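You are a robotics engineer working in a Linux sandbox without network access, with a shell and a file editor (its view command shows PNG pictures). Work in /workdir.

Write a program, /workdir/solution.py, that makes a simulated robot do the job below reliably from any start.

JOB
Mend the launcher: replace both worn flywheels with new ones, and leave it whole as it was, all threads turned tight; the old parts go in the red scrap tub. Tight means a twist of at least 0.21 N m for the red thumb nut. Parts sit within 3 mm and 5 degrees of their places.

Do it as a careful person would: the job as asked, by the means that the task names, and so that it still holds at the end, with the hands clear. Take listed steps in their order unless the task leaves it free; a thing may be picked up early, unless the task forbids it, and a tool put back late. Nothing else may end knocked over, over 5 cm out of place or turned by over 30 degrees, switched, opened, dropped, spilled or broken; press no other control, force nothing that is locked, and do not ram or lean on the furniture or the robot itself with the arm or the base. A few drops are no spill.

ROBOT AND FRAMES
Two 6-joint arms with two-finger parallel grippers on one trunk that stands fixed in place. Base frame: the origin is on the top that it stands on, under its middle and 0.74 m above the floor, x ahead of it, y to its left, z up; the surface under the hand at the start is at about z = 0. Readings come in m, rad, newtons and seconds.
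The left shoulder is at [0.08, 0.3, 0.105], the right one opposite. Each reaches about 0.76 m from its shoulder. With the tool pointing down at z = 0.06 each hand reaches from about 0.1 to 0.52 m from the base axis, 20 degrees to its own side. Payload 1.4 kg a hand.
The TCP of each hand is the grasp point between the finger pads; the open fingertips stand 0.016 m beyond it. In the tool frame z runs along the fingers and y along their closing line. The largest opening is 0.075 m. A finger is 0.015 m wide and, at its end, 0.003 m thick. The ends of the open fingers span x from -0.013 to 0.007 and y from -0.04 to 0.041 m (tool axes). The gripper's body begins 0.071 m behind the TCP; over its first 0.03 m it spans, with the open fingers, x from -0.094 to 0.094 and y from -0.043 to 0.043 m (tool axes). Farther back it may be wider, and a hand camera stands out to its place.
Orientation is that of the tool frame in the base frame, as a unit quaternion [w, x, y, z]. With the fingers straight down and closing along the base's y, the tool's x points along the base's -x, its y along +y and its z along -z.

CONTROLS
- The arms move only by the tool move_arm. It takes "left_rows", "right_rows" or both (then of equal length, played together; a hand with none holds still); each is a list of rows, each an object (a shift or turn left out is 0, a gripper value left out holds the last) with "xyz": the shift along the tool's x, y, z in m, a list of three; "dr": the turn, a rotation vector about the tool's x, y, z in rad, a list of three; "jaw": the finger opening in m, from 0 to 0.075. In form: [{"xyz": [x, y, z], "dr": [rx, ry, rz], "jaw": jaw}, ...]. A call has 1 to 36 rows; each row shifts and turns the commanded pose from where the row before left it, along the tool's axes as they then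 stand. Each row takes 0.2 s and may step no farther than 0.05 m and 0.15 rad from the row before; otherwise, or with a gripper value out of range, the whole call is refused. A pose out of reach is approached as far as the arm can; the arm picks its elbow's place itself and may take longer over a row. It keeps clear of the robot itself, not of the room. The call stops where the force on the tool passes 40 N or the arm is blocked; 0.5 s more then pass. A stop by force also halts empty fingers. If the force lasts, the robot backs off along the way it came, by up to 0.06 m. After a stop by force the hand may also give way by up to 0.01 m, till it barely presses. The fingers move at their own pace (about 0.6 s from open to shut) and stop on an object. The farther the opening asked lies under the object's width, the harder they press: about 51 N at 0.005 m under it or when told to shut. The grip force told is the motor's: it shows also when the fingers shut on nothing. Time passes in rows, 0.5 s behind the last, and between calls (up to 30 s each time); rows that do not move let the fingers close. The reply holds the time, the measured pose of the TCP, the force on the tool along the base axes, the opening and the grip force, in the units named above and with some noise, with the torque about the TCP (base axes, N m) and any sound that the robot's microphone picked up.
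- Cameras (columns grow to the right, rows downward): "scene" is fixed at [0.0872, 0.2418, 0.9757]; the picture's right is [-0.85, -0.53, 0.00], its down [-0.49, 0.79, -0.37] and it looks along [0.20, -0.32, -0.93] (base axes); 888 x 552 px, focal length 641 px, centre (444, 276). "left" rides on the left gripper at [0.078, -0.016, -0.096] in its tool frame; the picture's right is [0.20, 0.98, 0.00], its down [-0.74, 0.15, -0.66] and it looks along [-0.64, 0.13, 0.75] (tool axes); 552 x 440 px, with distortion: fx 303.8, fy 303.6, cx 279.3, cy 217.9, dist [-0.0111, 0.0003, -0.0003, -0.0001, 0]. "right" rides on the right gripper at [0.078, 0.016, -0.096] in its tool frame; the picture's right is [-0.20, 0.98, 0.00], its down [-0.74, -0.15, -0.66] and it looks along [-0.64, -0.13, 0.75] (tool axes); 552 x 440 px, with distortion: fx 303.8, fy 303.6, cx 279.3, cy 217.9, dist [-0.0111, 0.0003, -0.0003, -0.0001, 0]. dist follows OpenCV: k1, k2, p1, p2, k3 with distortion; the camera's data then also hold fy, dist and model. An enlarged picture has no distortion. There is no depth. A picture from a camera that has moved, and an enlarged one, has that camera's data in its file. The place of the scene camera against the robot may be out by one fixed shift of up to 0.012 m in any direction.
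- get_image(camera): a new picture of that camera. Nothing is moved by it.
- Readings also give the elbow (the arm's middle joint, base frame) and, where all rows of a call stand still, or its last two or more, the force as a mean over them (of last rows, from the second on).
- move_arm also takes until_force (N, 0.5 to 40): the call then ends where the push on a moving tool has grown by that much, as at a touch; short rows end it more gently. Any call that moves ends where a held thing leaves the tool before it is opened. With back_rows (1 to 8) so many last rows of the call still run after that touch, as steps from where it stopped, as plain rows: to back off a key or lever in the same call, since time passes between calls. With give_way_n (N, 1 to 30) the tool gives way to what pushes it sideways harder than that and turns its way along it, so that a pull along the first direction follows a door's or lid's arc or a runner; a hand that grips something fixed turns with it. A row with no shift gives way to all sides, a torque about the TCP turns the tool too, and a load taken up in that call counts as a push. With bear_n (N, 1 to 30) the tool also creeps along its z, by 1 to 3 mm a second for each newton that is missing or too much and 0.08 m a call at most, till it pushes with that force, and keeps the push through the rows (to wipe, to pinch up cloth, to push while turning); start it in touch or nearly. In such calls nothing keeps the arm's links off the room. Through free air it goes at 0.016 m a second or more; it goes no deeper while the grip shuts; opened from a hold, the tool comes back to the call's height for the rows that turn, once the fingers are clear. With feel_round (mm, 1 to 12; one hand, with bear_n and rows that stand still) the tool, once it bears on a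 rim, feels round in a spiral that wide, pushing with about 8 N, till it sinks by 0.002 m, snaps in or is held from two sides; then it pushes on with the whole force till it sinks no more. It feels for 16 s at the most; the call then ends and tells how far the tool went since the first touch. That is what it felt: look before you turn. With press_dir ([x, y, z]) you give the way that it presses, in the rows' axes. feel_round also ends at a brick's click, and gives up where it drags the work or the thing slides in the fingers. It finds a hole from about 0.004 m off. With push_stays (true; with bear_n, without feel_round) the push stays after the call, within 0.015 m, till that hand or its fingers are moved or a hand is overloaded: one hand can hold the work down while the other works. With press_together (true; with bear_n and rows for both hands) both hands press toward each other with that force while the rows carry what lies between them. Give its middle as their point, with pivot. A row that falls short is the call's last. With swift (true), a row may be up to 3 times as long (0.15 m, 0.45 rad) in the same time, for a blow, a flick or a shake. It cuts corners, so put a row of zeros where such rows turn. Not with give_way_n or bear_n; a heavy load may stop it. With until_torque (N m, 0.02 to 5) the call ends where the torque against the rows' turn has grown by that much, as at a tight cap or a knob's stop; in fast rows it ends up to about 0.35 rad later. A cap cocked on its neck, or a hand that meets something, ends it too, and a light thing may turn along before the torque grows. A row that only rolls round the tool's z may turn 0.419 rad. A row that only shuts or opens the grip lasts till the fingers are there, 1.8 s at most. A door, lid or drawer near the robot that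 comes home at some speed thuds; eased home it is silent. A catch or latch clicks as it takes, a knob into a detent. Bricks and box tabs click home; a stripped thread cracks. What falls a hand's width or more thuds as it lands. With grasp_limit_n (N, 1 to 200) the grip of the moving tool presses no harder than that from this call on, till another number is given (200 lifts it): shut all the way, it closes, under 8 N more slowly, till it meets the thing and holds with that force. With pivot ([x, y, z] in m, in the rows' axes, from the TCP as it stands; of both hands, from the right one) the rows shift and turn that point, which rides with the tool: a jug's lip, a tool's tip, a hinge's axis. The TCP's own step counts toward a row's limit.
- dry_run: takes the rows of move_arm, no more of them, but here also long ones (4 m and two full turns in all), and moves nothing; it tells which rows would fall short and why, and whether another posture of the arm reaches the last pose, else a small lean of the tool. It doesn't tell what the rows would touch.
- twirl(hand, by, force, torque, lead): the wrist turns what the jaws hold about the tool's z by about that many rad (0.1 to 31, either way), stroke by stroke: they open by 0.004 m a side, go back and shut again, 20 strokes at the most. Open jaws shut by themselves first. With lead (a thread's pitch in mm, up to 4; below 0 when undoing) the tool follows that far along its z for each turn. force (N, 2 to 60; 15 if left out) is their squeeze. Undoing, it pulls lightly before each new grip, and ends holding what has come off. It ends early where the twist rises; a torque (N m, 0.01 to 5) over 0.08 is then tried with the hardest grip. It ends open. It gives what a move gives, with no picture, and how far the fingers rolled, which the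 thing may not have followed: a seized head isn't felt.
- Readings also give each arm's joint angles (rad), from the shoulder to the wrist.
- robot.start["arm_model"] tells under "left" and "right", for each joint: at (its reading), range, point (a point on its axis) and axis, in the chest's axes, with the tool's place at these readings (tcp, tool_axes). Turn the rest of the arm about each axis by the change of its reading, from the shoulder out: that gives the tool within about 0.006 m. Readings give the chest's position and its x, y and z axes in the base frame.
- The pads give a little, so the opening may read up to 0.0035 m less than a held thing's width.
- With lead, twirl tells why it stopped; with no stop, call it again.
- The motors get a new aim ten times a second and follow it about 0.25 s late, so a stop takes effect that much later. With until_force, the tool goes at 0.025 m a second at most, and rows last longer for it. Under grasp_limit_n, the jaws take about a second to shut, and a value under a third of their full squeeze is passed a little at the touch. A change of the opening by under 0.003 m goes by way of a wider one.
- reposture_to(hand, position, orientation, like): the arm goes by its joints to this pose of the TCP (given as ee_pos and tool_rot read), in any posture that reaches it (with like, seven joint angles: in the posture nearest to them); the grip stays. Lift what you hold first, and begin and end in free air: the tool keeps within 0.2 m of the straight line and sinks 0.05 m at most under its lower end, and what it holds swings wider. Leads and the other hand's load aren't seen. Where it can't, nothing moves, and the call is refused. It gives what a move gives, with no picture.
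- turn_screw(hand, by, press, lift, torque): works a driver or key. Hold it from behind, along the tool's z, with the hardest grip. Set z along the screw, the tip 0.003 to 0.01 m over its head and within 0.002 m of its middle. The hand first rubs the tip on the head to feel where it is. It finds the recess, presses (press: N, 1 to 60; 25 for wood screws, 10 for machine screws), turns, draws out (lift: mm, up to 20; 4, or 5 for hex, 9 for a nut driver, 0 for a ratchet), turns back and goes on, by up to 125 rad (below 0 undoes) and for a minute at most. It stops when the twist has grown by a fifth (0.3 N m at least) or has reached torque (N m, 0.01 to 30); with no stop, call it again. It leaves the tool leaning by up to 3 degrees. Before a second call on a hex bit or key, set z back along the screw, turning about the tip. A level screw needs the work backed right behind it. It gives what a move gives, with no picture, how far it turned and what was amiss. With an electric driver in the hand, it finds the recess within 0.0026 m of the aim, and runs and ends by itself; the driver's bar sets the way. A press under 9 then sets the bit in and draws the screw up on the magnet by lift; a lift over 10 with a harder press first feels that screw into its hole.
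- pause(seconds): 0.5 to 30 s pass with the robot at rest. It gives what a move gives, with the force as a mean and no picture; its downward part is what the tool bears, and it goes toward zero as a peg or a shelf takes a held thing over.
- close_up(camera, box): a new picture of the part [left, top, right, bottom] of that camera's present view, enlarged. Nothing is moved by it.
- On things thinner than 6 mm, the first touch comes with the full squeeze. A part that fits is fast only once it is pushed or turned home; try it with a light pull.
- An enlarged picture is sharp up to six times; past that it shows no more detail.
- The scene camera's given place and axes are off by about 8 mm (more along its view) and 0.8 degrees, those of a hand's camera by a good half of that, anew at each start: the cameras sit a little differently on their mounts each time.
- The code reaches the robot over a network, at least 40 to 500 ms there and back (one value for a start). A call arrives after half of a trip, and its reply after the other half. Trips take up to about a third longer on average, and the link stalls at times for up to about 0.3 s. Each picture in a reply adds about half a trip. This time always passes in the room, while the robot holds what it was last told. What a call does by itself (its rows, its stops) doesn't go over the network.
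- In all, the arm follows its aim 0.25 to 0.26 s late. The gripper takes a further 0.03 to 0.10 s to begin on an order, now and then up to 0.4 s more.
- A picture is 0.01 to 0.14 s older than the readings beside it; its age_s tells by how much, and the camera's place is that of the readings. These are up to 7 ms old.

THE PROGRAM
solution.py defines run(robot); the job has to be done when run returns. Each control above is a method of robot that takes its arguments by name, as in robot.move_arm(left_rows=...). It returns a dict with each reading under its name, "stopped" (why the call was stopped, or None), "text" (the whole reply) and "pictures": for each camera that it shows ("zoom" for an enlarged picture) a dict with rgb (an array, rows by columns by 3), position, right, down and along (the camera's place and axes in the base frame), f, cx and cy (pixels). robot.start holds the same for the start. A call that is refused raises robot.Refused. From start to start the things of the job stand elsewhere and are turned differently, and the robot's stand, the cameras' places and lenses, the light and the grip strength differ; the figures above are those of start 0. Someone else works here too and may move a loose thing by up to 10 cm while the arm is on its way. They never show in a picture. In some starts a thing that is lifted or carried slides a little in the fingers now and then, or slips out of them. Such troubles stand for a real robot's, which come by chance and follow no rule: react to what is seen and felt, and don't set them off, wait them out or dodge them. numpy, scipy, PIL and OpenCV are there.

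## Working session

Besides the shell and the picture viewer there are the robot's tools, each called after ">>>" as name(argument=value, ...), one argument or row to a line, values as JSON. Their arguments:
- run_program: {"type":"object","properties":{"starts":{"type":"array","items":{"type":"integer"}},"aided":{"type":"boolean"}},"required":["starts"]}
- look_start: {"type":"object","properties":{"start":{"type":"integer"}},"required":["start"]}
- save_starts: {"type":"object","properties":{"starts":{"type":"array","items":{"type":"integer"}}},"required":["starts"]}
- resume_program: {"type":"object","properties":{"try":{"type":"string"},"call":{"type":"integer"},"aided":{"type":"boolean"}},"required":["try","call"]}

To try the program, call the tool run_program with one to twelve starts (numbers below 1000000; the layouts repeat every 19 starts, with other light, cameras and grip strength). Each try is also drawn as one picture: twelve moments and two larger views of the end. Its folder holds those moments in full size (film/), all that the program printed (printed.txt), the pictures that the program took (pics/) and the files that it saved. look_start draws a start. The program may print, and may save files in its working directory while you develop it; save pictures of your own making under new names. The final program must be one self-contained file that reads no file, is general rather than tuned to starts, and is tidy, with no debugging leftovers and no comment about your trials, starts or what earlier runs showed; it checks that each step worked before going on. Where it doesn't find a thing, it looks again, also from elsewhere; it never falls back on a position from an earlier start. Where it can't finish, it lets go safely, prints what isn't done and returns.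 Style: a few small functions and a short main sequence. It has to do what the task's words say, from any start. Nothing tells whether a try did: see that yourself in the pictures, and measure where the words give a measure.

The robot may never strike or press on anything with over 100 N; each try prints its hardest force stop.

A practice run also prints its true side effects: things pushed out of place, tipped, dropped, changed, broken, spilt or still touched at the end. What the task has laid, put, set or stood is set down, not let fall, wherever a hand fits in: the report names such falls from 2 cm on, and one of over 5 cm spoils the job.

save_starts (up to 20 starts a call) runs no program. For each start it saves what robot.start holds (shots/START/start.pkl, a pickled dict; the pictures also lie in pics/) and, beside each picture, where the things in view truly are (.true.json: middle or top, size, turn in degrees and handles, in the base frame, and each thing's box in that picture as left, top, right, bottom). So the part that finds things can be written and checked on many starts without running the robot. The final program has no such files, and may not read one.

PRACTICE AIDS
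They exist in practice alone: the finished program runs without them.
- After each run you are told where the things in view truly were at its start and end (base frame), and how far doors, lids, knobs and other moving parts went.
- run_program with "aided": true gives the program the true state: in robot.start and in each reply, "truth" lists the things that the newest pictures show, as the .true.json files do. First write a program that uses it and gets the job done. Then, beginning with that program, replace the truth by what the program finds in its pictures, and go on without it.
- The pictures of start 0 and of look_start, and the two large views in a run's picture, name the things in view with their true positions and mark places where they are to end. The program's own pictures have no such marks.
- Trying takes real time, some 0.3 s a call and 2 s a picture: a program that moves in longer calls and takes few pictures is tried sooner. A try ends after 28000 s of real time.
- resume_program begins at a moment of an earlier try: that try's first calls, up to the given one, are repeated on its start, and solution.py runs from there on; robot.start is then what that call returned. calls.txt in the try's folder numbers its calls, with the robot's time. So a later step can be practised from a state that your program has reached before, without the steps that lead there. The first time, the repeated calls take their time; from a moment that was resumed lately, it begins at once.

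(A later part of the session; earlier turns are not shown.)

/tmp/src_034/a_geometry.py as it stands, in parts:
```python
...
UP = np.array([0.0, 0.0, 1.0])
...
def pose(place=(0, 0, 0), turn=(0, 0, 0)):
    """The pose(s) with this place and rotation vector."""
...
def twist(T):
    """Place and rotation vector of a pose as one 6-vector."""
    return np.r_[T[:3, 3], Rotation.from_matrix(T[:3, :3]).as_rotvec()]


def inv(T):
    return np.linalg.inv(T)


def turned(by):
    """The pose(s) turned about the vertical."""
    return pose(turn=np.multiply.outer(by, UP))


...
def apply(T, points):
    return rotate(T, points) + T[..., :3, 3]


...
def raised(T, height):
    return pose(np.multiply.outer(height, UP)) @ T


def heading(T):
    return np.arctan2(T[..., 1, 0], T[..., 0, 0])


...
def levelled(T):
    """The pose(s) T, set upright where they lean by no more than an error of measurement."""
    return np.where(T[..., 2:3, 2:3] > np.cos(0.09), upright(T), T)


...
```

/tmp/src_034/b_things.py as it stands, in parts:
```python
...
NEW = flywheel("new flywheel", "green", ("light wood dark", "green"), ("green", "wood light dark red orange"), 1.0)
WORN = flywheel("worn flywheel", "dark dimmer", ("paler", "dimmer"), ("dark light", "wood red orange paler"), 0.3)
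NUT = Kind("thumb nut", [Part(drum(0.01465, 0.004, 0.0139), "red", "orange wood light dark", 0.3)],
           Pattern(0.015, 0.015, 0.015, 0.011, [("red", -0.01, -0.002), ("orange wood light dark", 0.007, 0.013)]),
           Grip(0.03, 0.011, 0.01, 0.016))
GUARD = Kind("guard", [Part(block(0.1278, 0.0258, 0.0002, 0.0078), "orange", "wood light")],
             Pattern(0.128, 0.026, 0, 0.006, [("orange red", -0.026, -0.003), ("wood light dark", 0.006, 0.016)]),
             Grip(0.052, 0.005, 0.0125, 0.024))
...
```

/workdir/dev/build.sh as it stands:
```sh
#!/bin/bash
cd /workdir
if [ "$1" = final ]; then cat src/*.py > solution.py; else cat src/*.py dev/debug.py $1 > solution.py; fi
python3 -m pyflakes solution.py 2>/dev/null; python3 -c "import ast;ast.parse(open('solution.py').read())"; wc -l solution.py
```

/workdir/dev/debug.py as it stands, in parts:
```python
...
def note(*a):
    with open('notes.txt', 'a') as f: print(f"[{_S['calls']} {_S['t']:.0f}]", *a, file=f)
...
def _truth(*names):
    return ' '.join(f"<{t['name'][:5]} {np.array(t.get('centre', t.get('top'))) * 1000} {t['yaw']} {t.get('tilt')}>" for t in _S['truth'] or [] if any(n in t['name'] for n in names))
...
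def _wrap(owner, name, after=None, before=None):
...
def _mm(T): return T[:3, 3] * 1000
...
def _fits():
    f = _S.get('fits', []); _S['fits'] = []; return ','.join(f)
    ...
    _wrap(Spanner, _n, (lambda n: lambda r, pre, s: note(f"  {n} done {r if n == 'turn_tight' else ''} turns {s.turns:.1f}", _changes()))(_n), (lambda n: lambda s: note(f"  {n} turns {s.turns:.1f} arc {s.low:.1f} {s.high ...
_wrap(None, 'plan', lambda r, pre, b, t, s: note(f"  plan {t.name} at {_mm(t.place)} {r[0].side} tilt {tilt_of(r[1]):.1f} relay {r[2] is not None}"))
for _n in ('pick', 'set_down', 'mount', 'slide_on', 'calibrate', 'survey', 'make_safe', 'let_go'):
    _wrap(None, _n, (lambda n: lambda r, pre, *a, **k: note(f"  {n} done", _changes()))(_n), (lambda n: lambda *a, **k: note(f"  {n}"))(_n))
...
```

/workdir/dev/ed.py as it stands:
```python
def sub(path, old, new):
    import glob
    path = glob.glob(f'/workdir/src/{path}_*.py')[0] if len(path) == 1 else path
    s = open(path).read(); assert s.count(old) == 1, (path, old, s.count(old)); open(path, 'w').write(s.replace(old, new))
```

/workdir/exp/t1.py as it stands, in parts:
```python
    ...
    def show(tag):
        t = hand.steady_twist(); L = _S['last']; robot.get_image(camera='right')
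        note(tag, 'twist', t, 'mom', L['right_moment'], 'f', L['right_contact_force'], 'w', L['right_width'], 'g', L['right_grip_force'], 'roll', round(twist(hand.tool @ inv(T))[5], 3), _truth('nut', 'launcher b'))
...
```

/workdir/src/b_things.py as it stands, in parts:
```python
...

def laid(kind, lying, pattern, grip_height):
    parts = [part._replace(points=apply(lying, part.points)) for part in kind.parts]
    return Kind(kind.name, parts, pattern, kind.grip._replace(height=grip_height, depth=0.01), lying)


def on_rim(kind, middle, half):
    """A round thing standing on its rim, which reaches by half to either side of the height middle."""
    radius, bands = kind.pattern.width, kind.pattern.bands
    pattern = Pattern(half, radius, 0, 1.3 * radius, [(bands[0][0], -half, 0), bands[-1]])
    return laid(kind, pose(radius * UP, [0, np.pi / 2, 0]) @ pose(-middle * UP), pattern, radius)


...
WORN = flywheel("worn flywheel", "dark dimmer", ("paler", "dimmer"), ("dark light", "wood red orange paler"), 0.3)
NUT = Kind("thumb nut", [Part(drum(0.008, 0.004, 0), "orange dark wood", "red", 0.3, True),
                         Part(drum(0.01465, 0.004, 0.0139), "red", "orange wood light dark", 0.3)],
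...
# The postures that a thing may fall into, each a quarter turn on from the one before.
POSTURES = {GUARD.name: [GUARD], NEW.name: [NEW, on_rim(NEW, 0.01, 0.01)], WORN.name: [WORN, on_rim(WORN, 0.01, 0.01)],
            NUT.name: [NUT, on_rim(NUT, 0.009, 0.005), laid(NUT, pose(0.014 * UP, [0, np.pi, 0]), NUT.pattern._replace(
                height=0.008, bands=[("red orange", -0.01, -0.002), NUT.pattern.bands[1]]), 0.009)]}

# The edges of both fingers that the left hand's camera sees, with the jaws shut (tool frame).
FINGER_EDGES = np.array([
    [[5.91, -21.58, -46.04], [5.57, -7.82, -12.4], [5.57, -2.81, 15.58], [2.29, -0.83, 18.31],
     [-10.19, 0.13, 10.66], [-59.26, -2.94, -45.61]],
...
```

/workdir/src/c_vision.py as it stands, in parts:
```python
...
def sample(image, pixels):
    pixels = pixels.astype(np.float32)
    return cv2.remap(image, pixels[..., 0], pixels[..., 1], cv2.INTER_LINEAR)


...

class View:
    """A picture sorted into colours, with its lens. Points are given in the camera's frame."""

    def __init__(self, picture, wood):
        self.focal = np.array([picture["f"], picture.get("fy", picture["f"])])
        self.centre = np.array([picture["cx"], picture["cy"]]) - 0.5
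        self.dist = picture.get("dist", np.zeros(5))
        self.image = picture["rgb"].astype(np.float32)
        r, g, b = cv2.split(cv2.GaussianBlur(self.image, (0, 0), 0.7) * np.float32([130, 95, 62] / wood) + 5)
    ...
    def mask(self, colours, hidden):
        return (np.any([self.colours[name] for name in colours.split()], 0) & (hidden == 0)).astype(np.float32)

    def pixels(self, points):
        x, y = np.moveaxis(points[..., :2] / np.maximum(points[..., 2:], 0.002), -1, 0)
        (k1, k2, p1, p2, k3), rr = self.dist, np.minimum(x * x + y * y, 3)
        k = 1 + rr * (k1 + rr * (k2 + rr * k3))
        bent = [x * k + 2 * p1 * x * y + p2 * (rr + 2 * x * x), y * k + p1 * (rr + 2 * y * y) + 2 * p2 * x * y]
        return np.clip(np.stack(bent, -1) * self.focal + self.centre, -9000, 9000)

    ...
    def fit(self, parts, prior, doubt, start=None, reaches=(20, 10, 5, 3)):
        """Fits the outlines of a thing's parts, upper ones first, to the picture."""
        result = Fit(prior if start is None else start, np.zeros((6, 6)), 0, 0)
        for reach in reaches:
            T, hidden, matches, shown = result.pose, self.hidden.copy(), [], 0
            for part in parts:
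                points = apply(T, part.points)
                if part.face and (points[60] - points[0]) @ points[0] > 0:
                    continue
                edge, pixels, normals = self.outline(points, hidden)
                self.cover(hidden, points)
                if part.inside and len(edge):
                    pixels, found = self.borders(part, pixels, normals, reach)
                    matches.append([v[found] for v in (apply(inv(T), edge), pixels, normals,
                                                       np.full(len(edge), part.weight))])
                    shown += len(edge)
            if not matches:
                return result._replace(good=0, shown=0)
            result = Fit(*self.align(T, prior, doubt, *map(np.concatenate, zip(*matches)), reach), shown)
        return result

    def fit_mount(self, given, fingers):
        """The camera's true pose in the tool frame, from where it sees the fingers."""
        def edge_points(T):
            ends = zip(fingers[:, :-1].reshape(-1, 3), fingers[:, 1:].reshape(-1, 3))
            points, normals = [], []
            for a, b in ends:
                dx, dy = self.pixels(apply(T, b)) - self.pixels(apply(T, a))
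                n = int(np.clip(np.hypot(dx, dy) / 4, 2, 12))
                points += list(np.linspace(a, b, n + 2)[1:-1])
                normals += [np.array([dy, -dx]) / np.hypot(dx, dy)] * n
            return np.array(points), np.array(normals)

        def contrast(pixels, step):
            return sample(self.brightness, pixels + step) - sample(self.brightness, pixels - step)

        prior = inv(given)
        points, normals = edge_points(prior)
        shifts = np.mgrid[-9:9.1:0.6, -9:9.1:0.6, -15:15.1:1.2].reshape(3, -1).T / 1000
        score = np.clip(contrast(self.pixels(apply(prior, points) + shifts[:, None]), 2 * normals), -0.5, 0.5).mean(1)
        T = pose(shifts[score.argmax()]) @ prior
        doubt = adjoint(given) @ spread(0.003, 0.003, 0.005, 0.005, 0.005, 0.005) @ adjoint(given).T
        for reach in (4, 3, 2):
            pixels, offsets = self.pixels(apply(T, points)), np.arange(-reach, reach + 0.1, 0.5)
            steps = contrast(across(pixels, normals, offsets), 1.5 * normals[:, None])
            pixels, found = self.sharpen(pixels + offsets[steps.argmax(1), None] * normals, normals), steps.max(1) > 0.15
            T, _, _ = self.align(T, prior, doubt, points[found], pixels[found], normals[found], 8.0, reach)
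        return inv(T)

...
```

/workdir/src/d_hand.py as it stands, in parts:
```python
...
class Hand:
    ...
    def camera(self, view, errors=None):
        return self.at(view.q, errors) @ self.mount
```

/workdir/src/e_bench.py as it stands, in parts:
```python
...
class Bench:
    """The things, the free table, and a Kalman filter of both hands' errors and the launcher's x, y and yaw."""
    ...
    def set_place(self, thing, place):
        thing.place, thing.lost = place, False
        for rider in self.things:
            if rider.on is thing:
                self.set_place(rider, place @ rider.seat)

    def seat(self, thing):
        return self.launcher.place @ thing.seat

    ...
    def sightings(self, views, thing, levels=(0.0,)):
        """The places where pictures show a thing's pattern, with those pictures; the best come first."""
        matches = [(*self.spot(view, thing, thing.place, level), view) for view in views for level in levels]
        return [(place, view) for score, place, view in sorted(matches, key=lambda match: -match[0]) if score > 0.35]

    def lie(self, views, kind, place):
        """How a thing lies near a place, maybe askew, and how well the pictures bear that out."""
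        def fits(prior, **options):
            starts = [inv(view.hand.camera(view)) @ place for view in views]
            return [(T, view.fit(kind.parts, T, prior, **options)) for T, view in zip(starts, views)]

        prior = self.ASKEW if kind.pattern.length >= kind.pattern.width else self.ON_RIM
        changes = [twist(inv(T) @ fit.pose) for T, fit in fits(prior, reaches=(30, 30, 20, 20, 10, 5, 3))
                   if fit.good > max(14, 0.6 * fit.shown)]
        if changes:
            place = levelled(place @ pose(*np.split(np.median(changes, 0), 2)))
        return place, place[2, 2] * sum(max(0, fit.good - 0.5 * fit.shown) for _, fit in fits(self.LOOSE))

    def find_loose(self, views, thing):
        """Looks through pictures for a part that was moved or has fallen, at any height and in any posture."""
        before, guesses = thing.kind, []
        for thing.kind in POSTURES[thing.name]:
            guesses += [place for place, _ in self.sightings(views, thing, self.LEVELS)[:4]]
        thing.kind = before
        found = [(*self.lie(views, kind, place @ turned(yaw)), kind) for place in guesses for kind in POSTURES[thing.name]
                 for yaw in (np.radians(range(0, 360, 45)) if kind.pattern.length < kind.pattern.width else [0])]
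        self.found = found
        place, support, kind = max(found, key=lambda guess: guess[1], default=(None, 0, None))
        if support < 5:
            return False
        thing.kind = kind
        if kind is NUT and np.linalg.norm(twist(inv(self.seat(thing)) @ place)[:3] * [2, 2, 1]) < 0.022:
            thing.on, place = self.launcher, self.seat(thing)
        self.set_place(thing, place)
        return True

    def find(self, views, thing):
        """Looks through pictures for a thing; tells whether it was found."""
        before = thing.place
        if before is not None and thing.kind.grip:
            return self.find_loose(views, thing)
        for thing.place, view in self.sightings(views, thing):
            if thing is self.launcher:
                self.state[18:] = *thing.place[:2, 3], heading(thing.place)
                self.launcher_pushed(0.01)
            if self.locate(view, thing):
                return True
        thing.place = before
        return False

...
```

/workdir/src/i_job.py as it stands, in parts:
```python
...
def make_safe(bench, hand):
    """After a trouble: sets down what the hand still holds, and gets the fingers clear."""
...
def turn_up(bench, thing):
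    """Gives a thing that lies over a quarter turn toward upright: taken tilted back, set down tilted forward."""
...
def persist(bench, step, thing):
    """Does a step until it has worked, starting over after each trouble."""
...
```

View /tmp/a.png

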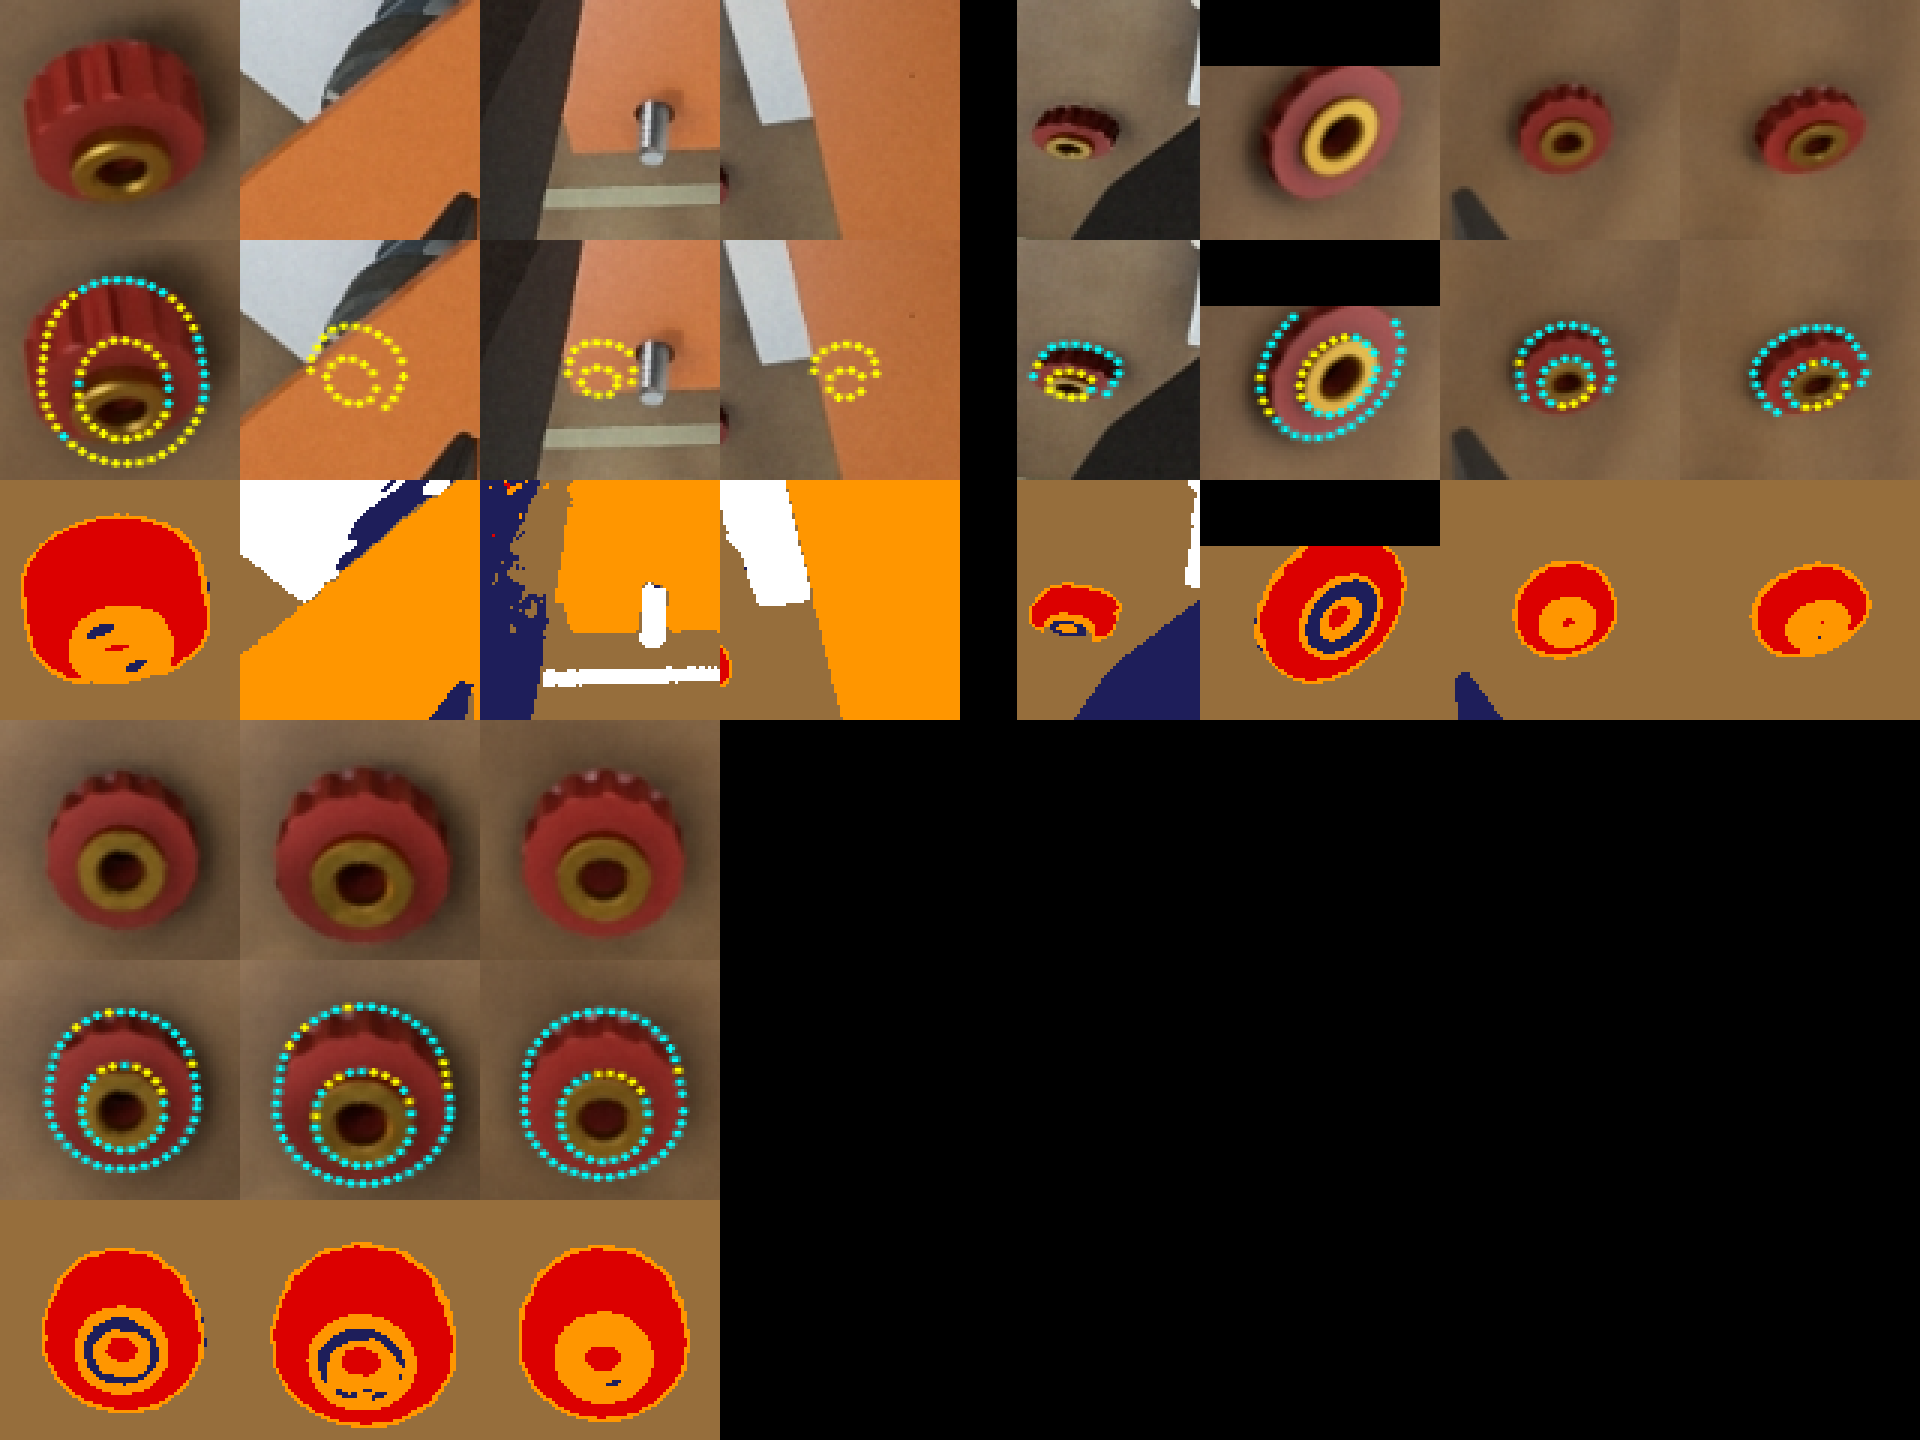

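```bash
cd /workdir; python3 - <<'EOF'
exec(open('/workdir/dev/ed.py').read())
sub('b', '''POSTURES = {GUARD.name: [GUARD], NEW.name: [NEW, on_rim(NEW, 0.01, 0.01)], WORN.name: [WORN, on_rim(WORN, 0.01, 0.01)],
            NUT.name: [NUT, on_rim(NUT, 0.009, 0.005), laid(NUT, pose(0.014 * UP, [0, np.pi, 0]), NUT.pattern._replace(
                height=0.008, bands=[("red orange", -0.01, -0.002), NUT.pattern.bands[1]]), 0.009)]}
''', '''POSTURES = {
    GUARD.name: [GUARD],
    NEW.name: [NEW, on_rim(NEW, 0.01, 0.01)],
    WORN.name: [WORN, on_rim(WORN, 0.01, 0.01)],
    NUT.name: [NUT, on_rim(NUT, 0.009, 0.005), laid(NUT, pose(0.014 * UP, [0, np.pi, 0]), NUT.pattern, 0.009)],
}
''')
sub('c', '''class View:''', '''def faces_lens(face):
    return (face[60] - face[0]) @ face[0] < 0


class View:''')
sub('c', 'if part.face and (points[60] - points[0]) @ points[0] > 0:', 'if part.face and not faces_lens(points):')
sub('c', '''    def fit_mount(self''', '''    def support(self, parts, fit):
        """How well the picture bears a fit out: by its outlines, and by the colour of a face that should show."""
        score = max(0, fit.good - 0.5 * fit.shown)
        for part in parts:
            points = apply(fit.pose, part.points)
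            if part.face and faces_lens(points):
                inner = self.pixels(0.75 * points[60:] + 0.25 * points[60:].mean(0))
                score *= 0.2 + 1.6 * sample(self.mask(part.inside, self.hidden), inner[None]).mean()
        return score

    def fit_mount(self''')
s=open('src/e_bench.py').read()
a=s.index('    def lie(self'); b=s.index('    def find(self')
s=s[:a]+'''    def lie(self, views, kind, place):
        """How a thing lies near a place, maybe askew, and how well the pictures bear that out."""
        cameras, changes = [view.hand.camera(view) for view in views], []
        for view, T in zip(views, inv(cameras) @ place):
            fit = view.fit(kind.parts, T, self.ON_RIM if is_on_rim(kind) else self.ASKEW, None, (30, 30, 20, 20, 10, 5, 3))
            if fit.good > max(14, 0.6 * fit.shown):
                changes.append(twist(inv(T) @ fit.pose))
        if changes:
            place = levelled(place @ pose(*np.split(np.median(changes, 0), 2)))
        return place, place[2, 2] * sum(view.support(kind.parts, view.fit(kind.parts, T, self.LOOSE))
                                        for view, T in zip(views, inv(cameras) @ place))

    def find_loose(self, views, thing):
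        """Looks through pictures for a part that was moved or has fallen, at any height and in any posture."""
        before, postures, guesses = thing.kind, POSTURES[thing.name], []
        for thing.kind in postures:
            for place, _ in self.sightings(views, thing, self.LEVELS)[:12 // len(postures)]:
                if all(np.linalg.norm(place[:3, 3] - guess[:3, 3]) > 0.012 for guess in guesses):
                    guesses.append(place)
        found = [(*self.lie(views, kind, guess @ turned(yaw)), kind) for guess in guesses for kind in postures
                 for yaw in np.radians(range(0, 360, 45) if is_on_rim(kind) else [0])]
        self.found = found
        place, support, thing.kind = max([(None, 5, before), *found], key=lambda guess: guess[1])
        if place is None:
            return False
        if thing.kind is NUT and np.linalg.norm(twist(inv(self.seat(thing)) @ place)[:3] * [2, 2, 1]) < 0.022:
            thing.on, place = self.launcher, self.seat(thing)
        self.set_place(thing, place)
        return True

'''+s[b:]
open('src/e_bench.py','w').write(s)
sub('b', '''def laid(kind''', '''def is_on_rim(kind):
    return kind.pattern.length < kind.pattern.width


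def laid(kind''')
EOF
python3 dev/w2.py 032_start23 032_start30 032_start31 032_start35 > /tmp/w2a.txt 2>&1 & python3 dev/w2.py 032_start32 032_start29 032_start28 032_start22 032_start26 032_start38 > /tmp/w2b.txt 2>&1; wait; cat /tmp/w2a.txt /tmp/w2b.txt
```

```text
23 thumb nut True 2 {0: 18, 1: 13, 2: 22} [197.  32.  13.] -80 0 None  | ['red t [222 185 115 ] -87 0 0', 'red t [195 35 20 ] -27 0 180'] 36
30 thumb nut True 0 {0: 67, 1: 21, 2: 1} [297. -28.  -2.] 0 0 None  | ['red t [342 177 115 ] -73 0 0', 'red t [298 -29 7 ] -31 0 0'] 33
30 thumb nut True 0 {0: 41, 1: 18, 2: 0} [328. 166. 105.] 0 0 None  | ['red t [329 168 115 ] 110 0 0', 'red t [273 -22 7 ] -44 0 0'] 30
31 thumb nut True 0 {0: 59, 1: 17, 2: 1} [208. -22. 107.] 148 0 ON  | ['red t [206 -18 122 ] 61 0 0', 'red t [ 344 -222 7 ] 53 0 0'] 28
31 new flywheel True 0 {0: 361, 1: 2} [259. -52.  86.] 71 16 None  | ['new f [255 -47 98 ] -162 0 16', 'new f [ 343 -102 69 ] 95 0 0'] 40
35 worn flywheel True 0 {0: 124, 1: 0} [321. -28.  13.] 1 26 None  | ['worn [317 -33 21 ] -155 0 28', 'worn [ 299 -143 14 ] 171 0 0'] 54
32 new flywheel True 1 {0: 0, 1: 199} [442. 172.  -3.] 31 0 None  | ['new f [445 170 26 ] -60 0 90', 'new f [319 297 10 ] 101 0 0'] 31
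29 new flywheel True 1 {0: 0, 1: 167} [ 239. -111.   14.] -54 0 None  | ['new f [ 232 -109 39 ] -144 0 90', 'new f [203 217 10 ] 124 0 0'] 32
28 new flywheel True 0 {0: 247, 1: 1} [407. 340.  -3.] -16 0 None  | ['new f [402 337 10 ] -6 0 0', 'new f [233 127 69 ] -104 0 0'] 30
28 thumb nut True 0 {0: 29, 1: 8, 2: 1} [327.  -8. 108.] 122 0 ON  | ['red t [318 -9 123 ] 87 0 0'] 35
22 thumb nut True 0 {0: 56, 1: 18, 2: 1} [ 294. -445.   -3.] 0 0 None  | ['red t [ 366 -194 115 ] -81 0 0', 'red t [ 292 -442 7 ] -35 0 0'] 31
26 worn flywheel True 0 {0: 235, 1: 1} [280. -27.  49.] 0 0 None  | ['worn [283 -30 55 ] -114 0 0', 'worn [ 293 -247 14 ] 131 0 0'] 50
38 worn flywheel True 0 {0: 221, 1: 0} [208.  40.  86.] -1 11 None  | ['worn [220 140 69 ] -98 0 0', 'worn [205 39 97 ] -92 0 12'] 50
```

```bash
cd /workdir; python3 - <<'EOF'
exec(open('/workdir/dev/ed.py').read())
sub('b', '"orange dark wood", "red"', '"orange dark", "red"')
sub('c', '0.2 + 1.6 * sample', '0.2 + 2.2 * sample')
s=open('dev/debug.py').read()
s=s.replace("lambda r, pre, b, t, s: note(f\"  plan","lambda r, pre, b, t, *a: note(f\"  plan")
s=s.replace("('pick', 'set_down',","('pick', 'turn_up', 'set_down',")
s+='''def _post(k): return [x is k for x in POSTURES[k.name]].index(True)
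_wrap(Bench, 'find_loose', lambda r, pre, b, v, t: (_fits(), note('!! FIND', t.name, r, 'posture', _post(t.kind), {k: max([round(f[1]) for f in getattr(b, 'found', []) if _post(f[2]) == k], default=None) for k in range(len(POSTURES[t.name]))}, _mm(t.place).round(), round(np.degrees(heading(t.place))), round(np.degrees(np.arccos(min(1, t.place[2, 2])))), t.on and t.on.name)))
'''
open('dev/debug.py','w').write(s)
EOF
cat > exp/tip.py <<'EOF'
def _tip(bench, thing, quarters):
    """Practice only: lays an upright thing over, and then forgets about it."""
    P = POSTURES[thing.name]; up = P[0]
    if up is NUT: thing.kind = P[2]; thing.place = raised(thing.place, 0.004)
    else: thing.kind = laid(up, pose(0.02 * UP, [0, np.pi, 0]), up.pattern, 0.011); P.append(thing.kind)
    for k in range(quarters):
        for _ in range(3):
            kind = thing.kind
            try: turn_up(bench, thing)
            except Trouble as e:
                note('!! tip trouble', e)
                with suppress(Trouble): make_safe(bench, bench.busy)
            thing.lost = False
            if thing.kind is not kind: break
    if up is not NUT: P.pop()
    bench.busy.robot.get_image(camera=bench.busy.side)
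    note('!! TIPPED', quarters, _truth(thing.name)); thing.kind = up; thing.lost = True
def _done(bench, thing):
    note('!! RIGHTED', _truth(thing.name)); return True
def _run(robot):
    bench = Bench(robot); persist(bench, get_bearings, bench.launcher)
    L = [t for t in robot.start['truth'] if t['name'] == 'launcher base'][0]; case = {-89: 'A', -104: 'B', -58: 'C', -65: 'A', -73: 'B', -108: 'C'}.get(int(L['yaw']), 'A')
    note('!! CASE', case)
    if case == 'A':
        nut = bench.nuts[0]; persist(bench, set_aside, nut); _tip(bench, nut, 2); persist(bench, _done, nut)
    if case == 'B':
        for wheel in bench.new: _tip(bench, wheel, 1); persist(bench, _done, wheel)
    if case == 'C':
        nut = bench.nuts[1]; persist(bench, set_aside, nut); _tip(bench, nut, 1); persist(bench, _done, nut)
EOF
dev/build.sh exp/tip.py
```

```text
1627 solution.py
```

>>> run_program(
  starts=[62,64,66,70],
  aided=true,
)

```text
start 62: the program ran to its end; ended at 970 s after 397 calls; force stops 1, the hardest at 40 N; side effects: none; picture: runs/037_start62/film.png
truly, at the start (base frame, m): launcher base middle [0.227, 0.077, 0.062], turned -89.0 degrees; wheel guard middle [0.227, 0.077, 0.104], turned -89.0 degrees; new flywheel middle [0.395, -0.013, 0.01], turned -178.0 degrees; new flywheel middle [0.368, 0.216, 0.01], turned -145.0 degrees; red thumb nut middle [0.224, 0.187, 0.115], turned -89.0 degrees; red thumb nut middle [0.229, -0.033, 0.115], turned -89.0 degrees; worn flywheel middle [0.225, 0.128, 0.069], turned -89.0 degrees; worn flywheel middle [0.228, 0.026, 0.069], turned -89.0 degrees; red scrap tub top [0.332, -0.145, 0.004], turned -90.0 degrees; drum gear middle [0.422, -0.305, 0.018], turned -79.0 degrees; double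 gear middle [0.337, -0.315, 0.01], turned -73.0 degrees; double gear middle [0.412, -0.395, 0.01], turned -56.0 degrees; crank pinion middle [0.332, -0.4, 0.028], turned -90.0 degrees; scrap tub middle [0.332, -0.145, 0.018], turned -90.0 degrees; launcher leaflet middle [0.564, 0.022, 0.133], turned -87.0 degrees; bearing bridge middle [0.402, -0.6, 0.016], turned -90.0 degrees
truly, at the end (base frame, m): launcher base middle [0.227, 0.077, 0.062], turned -89.0 degrees; wheel guard middle [0.227, 0.077, 0.104], turned -89.0 degrees; new flywheel middle [0.395, -0.013, 0.01], turned -178.0 degrees; new flywheel middle [0.368, 0.216, 0.01], turned -145.0 degrees; red thumb nut middle [0.224, 0.187, 0.115], turned -89.0 degrees; red thumb nut middle [0.171, -0.124, 0.007], turned 3.0 degrees; worn flywheel middle [0.226, 0.128, 0.069], turned -89.0 degrees; worn flywheel middle [0.228, 0.026, 0.069], turned -89.0 degrees; red scrap tub top [0.332, -0.145, 0.004], turned -90.0 degrees; steel axle middle [0.252, -0.41, 0.035], turned -90.0 degrees; steel axle middle [0.252, -0.38, 0.035], turned -90.0 degrees; axle block middle [0.252, -0.365, 0.011], turned -90.0 degrees; crank pinion middle [0.332, -0.4, 0.028], turned -90.0 degrees; double gear middle [0.337, -0.315, 0.01], turned -73.0 degrees; double gear middle [0.412, -0.395, 0.01], turned -56.0 degrees; bearing bridge middle [0.402, -0.6, 0.016], turned -90.0 degrees

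start 64: the program ran to its end; ended at 642 s after 291 calls; force stops 0; side effects: none; picture: runs/037_start64/film.png
truly, at the start (base frame, m): launcher base middle [0.235, -0.004, 0.062], turned -104.0 degrees; wheel guard middle [0.235, -0.004, 0.104], turned -104.0 degrees; new flywheel middle [0.386, -0.027, 0.01], turned 179.0 degrees; new flywheel middle [0.31, 0.218, 0.01], turned -174.0 degrees; red thumb nut middle [0.262, 0.102, 0.115], turned -104.0 degrees; red thumb nut middle [0.207, -0.111, 0.115], turned -104.0 degrees; worn flywheel middle [0.247, 0.045, 0.069], turned -104.0 degrees; worn flywheel middle [0.222, -0.054, 0.069], turned -104.0 degrees; scrap tub middle [0.332, -0.245, 0.018], turned -90.0 degrees; drum gear middle [0.422, -0.405, 0.018], turned -79.0 degrees; double gear middle [0.337, -0.415, 0.01], turned -73.0 degrees; steel axle middle [0.252, -0.42, 0.035], turned -90.0 degrees; steel axle middle [0.252, -0.45, 0.035], turned -90.0 degrees; double gear middle [0.412, -0.495, 0.01], turned -56.0 degrees; crank pinion middle [0.332, -0.5, 0.028], turned -90.0 degrees; axle block middle [0.252, -0.465, 0.011], turned -90.0 degrees
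truly, at the end (base frame, m): launcher base middle [0.235, -0.004, 0.062], turned -104.0 degrees; wheel guard middle [0.235, -0.004, 0.104], turned -104.0 degrees; new flywheel middle [0.4, 0.153, 0.01], turned -134.0 degrees; new flywheel middle [0.277, 0.278, 0.01], turned -13.0 degrees; red thumb nut middle [0.262, 0.102, 0.115], turned -104.0 degrees; red thumb nut middle [0.207, -0.111, 0.115], turned -104.0 degrees; worn flywheel middle [0.247, 0.045, 0.069], turned -104.0 degrees; worn flywheel middle [0.222, -0.054, 0.069], turned -104.0 degrees; steel axle middle [0.252, -0.45, 0.035], turned -90.0 degrees; steel axle middle [0.252, -0.48, 0.035], turned -90.0 degrees; steel axle middle [0.252, -0.42, 0.035], turned -90.0 degrees; steel axle middle [0.252, -0.51, 0.035], turned -90.0 degrees; axle block middle [0.252, -0.465, 0.011], turned -90.0 degrees; crank pinion middle [0.332, -0.5, 0.028], turned -90.0 degrees; double gear middle [0.337, -0.415, 0.01], turned -73.0 degrees; double gear middle [0.412, -0.495, 0.01], turned -56.0 degrees

start 66: the program ran to its end; ended at 471 s after 235 calls; force stops 0; side effects: none; picture: runs/037_start66/film.png
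truly, at the start (base frame, m): launcher base middle [0.262, 0.085, 0.062], turned -58.0 degrees; wheel guard middle [0.262, 0.085, 0.104], turned -58.0 degrees; new flywheel middle [0.425, 0.238, 0.01], turned -1.0 degrees; new flywheel middle [0.437, 0.358, 0.01], turned -97.0 degrees; red thumb nut middle [0.204, 0.178, 0.115], turned -58.0 degrees; red thumb nut middle [0.32, -0.008, 0.115], turned -58.0 degrees; worn flywheel middle [0.235, 0.128, 0.069], turned -58.0 degrees; worn flywheel middle [0.289, 0.042, 0.069], turned -58.0 degrees; red scrap tub top [0.332, -0.145, 0.004], turned -90.0 degrees; drum gear middle [0.422, -0.305, 0.018], turned -79.0 degrees; double gear middle [0.337, -0.315, 0.01], turned -73.0 degrees; double gear middle [0.412, -0.395, 0.01], turned -56.0 degrees; crank pinion middle [0.332, -0.4, 0.028], turned -90.0 degrees; steel axle middle [0.252, -0.32, 0.035], turned -90.0 degrees; steel axle middle [0.252, -0.35, 0.035], turned -90.0 degrees; axle block middle [0.252, -0.365, 0.011], turned -90.0 degrees
truly, at the end (base frame, m): launcher base middle [0.261, 0.086, 0.062], turned -58.0 degrees; wheel guard middle [0.261, 0.086, 0.104], turned -58.0 degrees; new flywheel middle [0.425, 0.238, 0.01], turned -1.0 degrees; new flywheel middle [0.437, 0.358, 0.01], turned -97.0 degrees; red thumb nut middle [0.264, 0.272, 0.007], turned 61.0 degrees; red thumb nut middle [0.32, -0.007, 0.115], turned -58.0 degrees; worn flywheel middle [0.234, 0.129, 0.069], turned -58.0 degrees; worn flywheel middle [0.288, 0.043, 0.069], turned -58.0 degrees; red scrap tub top [0.332, -0.145, 0.004], turned -90.0 degrees; steel axle middle [0.252, -0.41, 0.035], turned -90.0 degrees; steel axle middle [0.252, -0.38, 0.035], turned -90.0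 degrees; steel axle middle [0.252, -0.35, 0.035], turned -90.0 degrees; axle block middle [0.252, -0.365, 0.011], turned -90.0 degrees; steel axle middle [0.252, -0.32, 0.035], turned -90.0 degrees; crank pinion middle [0.332, -0.4, 0.028], turned -90.0 degrees; double gear middle [0.337, -0.315, 0.01], turned -73.0 degrees

start 70: the program ran to its end; ended at 814 s after 400 calls; force stops 0; side effects: none; picture: runs/037_start70/film.png
truly, at the start (base frame, m): launcher base middle [0.337, 0.088, 0.062], turned -65.0 degrees; wheel guard middle [0.337, 0.088, 0.104], turned -65.0 degrees; new flywheel middle [0.262, 0.382, 0.01], turned -124.0 degrees; new flywheel middle [0.319, 0.297, 0.01], turned 101.0 degrees; red thumb nut middle [0.289, 0.188, 0.115], turned -65.0 degrees; red thumb nut middle [0.384, -0.011, 0.115], turned -65.0 degrees; worn flywheel middle [0.315, 0.134, 0.069], turned -65.0 degrees; worn flywheel middle [0.359, 0.042, 0.069], turned -65.0 degrees; drum gear middle [0.422, -0.305, 0.018], turned -79.0 degrees; double gear middle [0.337, -0.315, 0.01], turned -73.0 degrees; double gear middle [0.412, -0.395, 0.01], turned -56.0 degrees; crank pinion middle [0.332, -0.4, 0.028], turned -90.0 degrees; steel axle middle [0.252, -0.32, 0.035], turned -90.0 degrees; steel axle middle [0.252, -0.35, 0.035], turned -90.0 degrees; steel axle middle [0.252, -0.38, 0.035], turned -90.0 degrees; axle block middle [0.252, -0.365, 0.011], turned -90.0 degrees
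truly, at the end (base frame, m): launcher base middle [0.336, 0.088, 0.062], turned -65.0 degrees; wheel guard middle [0.336, 0.088, 0.104], turned -65.0 degrees; new flywheel middle [0.262, 0.382, 0.01], turned -124.0 degrees; new flywheel middle [0.319, 0.297, 0.01], turned 101.0 degrees; red thumb nut middle [0.289, 0.187, 0.115], turned -65.0 degrees; red thumb nut middle [0.2, -0.027, 0.007], turned -130.0 degrees; worn flywheel middle [0.314, 0.134, 0.069], turned -65.0 degrees; worn flywheel middle [0.358, 0.041, 0.069], turned -65.0 degrees; steel axle middle [0.252, -0.41, 0.035], turned -90.0 degrees; steel axle middle [0.252, -0.38, 0.035], turned -90.0 degrees; steel axle middle [0.252, -0.35, 0.035], turned -90.0 degrees; axle block middle [0.252, -0.365, 0.011], turned -90.0 degrees; steel axle middle [0.252, -0.32, 0.035], turned -90.0 degrees; crank pinion middle [0.332, -0.4, 0.028], turned -90.0 degrees; double gear middle [0.337, -0.315, 0.01], turned -73.0 degrees; double gear middle [0.412, -0.395, 0.01], turned -56.0 degrees
Trying again: the left hand does not get to its place.
```

```bash
cd /workdir; for r in runs/037*; do echo == $r; grep -E '!!|turn_up done|plan |reply.*(stopp|thud)|END' $r/notes.txt | cut -c1-240; done
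```

```text
== runs/037_start62
[57 132] !! CASE A
[57 132]   plan thumb nut at [228.07 -32.47 108.22] right tilt 0.1 relay False
[104 271]   plan thumb nut at [ 170.33 -125.55    2.76] right tilt 0.7 relay False
[112 291] !! tip trouble the right hand does not get to its place
[114 294]   plan thumb nut at [ 169.31 -126.07    3.71] left tilt 0.7 relay False
[133 343]   turn_up done 
[133 343]   plan thumb nut at [ 170.44 -123.89    2.55] right tilt 0.0 relay True
[151 386]   turn_up done 
[151 386]   plan thumb nut at [ 167.99 -133.34    0.73] left tilt 0.7 relay False
[176 447]       reply stopped in row 12 (left hand): the force on the tool passed its limit at 40 N (the readings are from after the stop); the commanded pose is now the measured one stopped in row 12 (left hand): the force on the tool pass
[176 447] !! tip trouble the left hand was stopped (stopped in row 12 (left hand): the force on the tool passed its limit at 40 N (the readings are from after the stop); the commanded pose is now the measured one)
[179 450] !! TIPPED 2 <red t [224. 187. 115.] -89.0 0> <red t [ 174. -127.    7.] -46.0 180>
[220 528] !! FIND thumb nut True posture 2 {0: 31, 1: 10, 2: 77} [ 171. -136.   -9.] -85 0 None
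[220 528]   plan thumb nut at [ 170.78 -135.66   -8.73] left tilt 0.7 relay False
[238 600]   turn_up done 
[279 678] !! FIND thumb nut True posture 1 {0: 1, 1: 50, 2: 0} [ 168. -128.   -2.] -33 0 None
[279 678]   plan thumb nut at [ 168.11 -128.38   -1.9 ] right tilt 0.0 relay True
[296 742]   turn_up done 
[338 822] !! FIND thumb nut True posture 1 {0: 4, 1: 27, 2: 0} [ 171. -124.   -2.] 167 0 None
[338 822]   plan thumb nut at [ 170.63 -124.29   -1.91] left tilt 0.7 relay False
[356 893]   turn_up done 
[397 970] !! FIND thumb nut True posture 0 {0: 44, 1: 15, 2: 1} [ 169. -123.   -2.] 0 0 None
[397 970] !! RIGHTED <red t [224. 187. 115.] -89.0 0> <red t [ 171. -124.    7.] 3.0 0>
[397 970] END real 1242
== runs/037_start64
[56 125] !! CASE B
[56 125]   plan new flywheel at [306.68 216.55  -2.2 ] left tilt 0.7 relay False
[73 161]   turn_up done 
[74 161] !! TIPPED 1 <new f [386. -27.  10.] 179.0 0> <new f [273. 275.  26.] 31.0 90>
[115 235] !! FIND new flywheel True posture 1 {0: 0, 1: 204} [269. 277.  -4.] -58 0 None
[115 235]   plan new flywheel at [268.69 277.04  -3.68] left tilt 0.7 relay False
[132 293]   turn_up done 
[173 365] !! FIND new flywheel True posture 0 {0: 319, 1: 4} [272. 279.  -2.] 0 0 None
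[173 365] !! RIGHTED 
[173 365]   plan new flywheel at [384.93 -25.95  -1.17] right tilt 0.7 relay False
[191 431]   turn_up done 
[192 431] !! TIPPED 1 
[233 507] !! FIND new flywheel True posture 1 {0: 0, 1: 267} [398. 146.  -2.] 90 0 None
[233 507]   plan new flywheel at [397.73 146.37  -2.45] left tilt 0.7 relay False
[250 568]   turn_up done 
[291 642] !! FIND new flywheel True posture 0 {0: 377, 1: 1} [396. 152.  -2.] 0 0 None
[291 642] !! RIGHTED <new f [400. 153.  10.] -134.0 180> <new f [277. 278.  10.] -13.0 180>
[291 642] END real 873
== runs/037_start66
[56 112] !! CASE C
[56 112]   plan thumb nut at [214.23 179.06 108.31] left tilt 0.2 relay False
[118 265]   plan thumb nut at [269.59 276.     1.71] left tilt 0.7 relay False
[135 292]   turn_up done 
[136 292] !! TIPPED 1 <red t [265. 273.  15.] -149.0 90> <red t [320.  -7. 115.] -58.0 0>
[177 354] !! FIND thumb nut True posture 1 {0: 2, 1: 32, 2: 0} [272. 278.  -2.] 121 0 None
[177 354]   plan thumb nut at [272.39 278.09  -2.02] left tilt 0.7 relay False
[194 410]   turn_up done 
[235 471] !! FIND thumb nut True posture 0 {0: 31, 1: 8, 2: 1} [273. 274.  -4.] 0 0 None
[235 471] !! RIGHTED <red t [264. 272.   7.] 61.0 0> <red t [320.  -7. 115.] -58.0 0>
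[235 471] END real 675
== runs/037_start70
[56 105] !! CASE A
[56 105]   plan thumb nut at [380.04  -8.34 108.08] left tilt 0.4 relay False
[111 275]   plan thumb nut at [270.31 -28.08   4.86] left tilt 0.7 relay False
[128 303]   turn_up done 
[128 303]   plan thumb nut at [269.33 -24.59   1.19] left tilt 0.3 relay True
[150 336]   turn_up done 
[150 336]   plan thumb nut at [193.79 -25.24   0.8 ] left tilt 0.7 relay False
[167 362]   turn_up done 
[168 362] !! TIPPED 2 <red t [289. 187. 115.] -65.0 0> <red t [203. -28.   7.] 178.0 180>
[209 420] !! FIND thumb nut True posture 2 {0: 46, 1: 10, 2: 110} [200. -22.  -5.] -85 0 None
[209 420]   plan thumb nut at [200.12 -22.23  -4.96] left tilt 0.7 relay False
[217 465] !! Trying again: the left hand does not get to its place.
[219 468]   plan thumb nut at [197.91 -28.92  -0.07] right tilt 0.7 relay False
[241 516]   turn_up done 
[282 574] !! FIND thumb nut True posture 1 {0: 5, 1: 60, 2: 0} [205. -33.  -2.] 46 0 None
[282 574]   plan thumb nut at [205.47 -32.57  -1.61] left tilt 0.0 relay True
[300 636]   turn_up done 
[341 693] !! FIND thumb nut True posture 1 {0: 2, 1: 38, 2: 0} [192. -25.  -1.] 166 0 None
[341 693]   plan thumb nut at [191.68 -24.95  -1.44] right tilt 0.7 relay False
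[359 757]   turn_up done 
[400 814] !! FIND thumb nut True posture 0 {0: 52, 1: 13, 2: 0} [196. -25.  -2.] 0 0 None
[400 814] !! RIGHTED <red t [289. 187. 115.] -65.0 0> <red t [200. -27.   7.] -130.0 0>
[400 814] END real 1139
```

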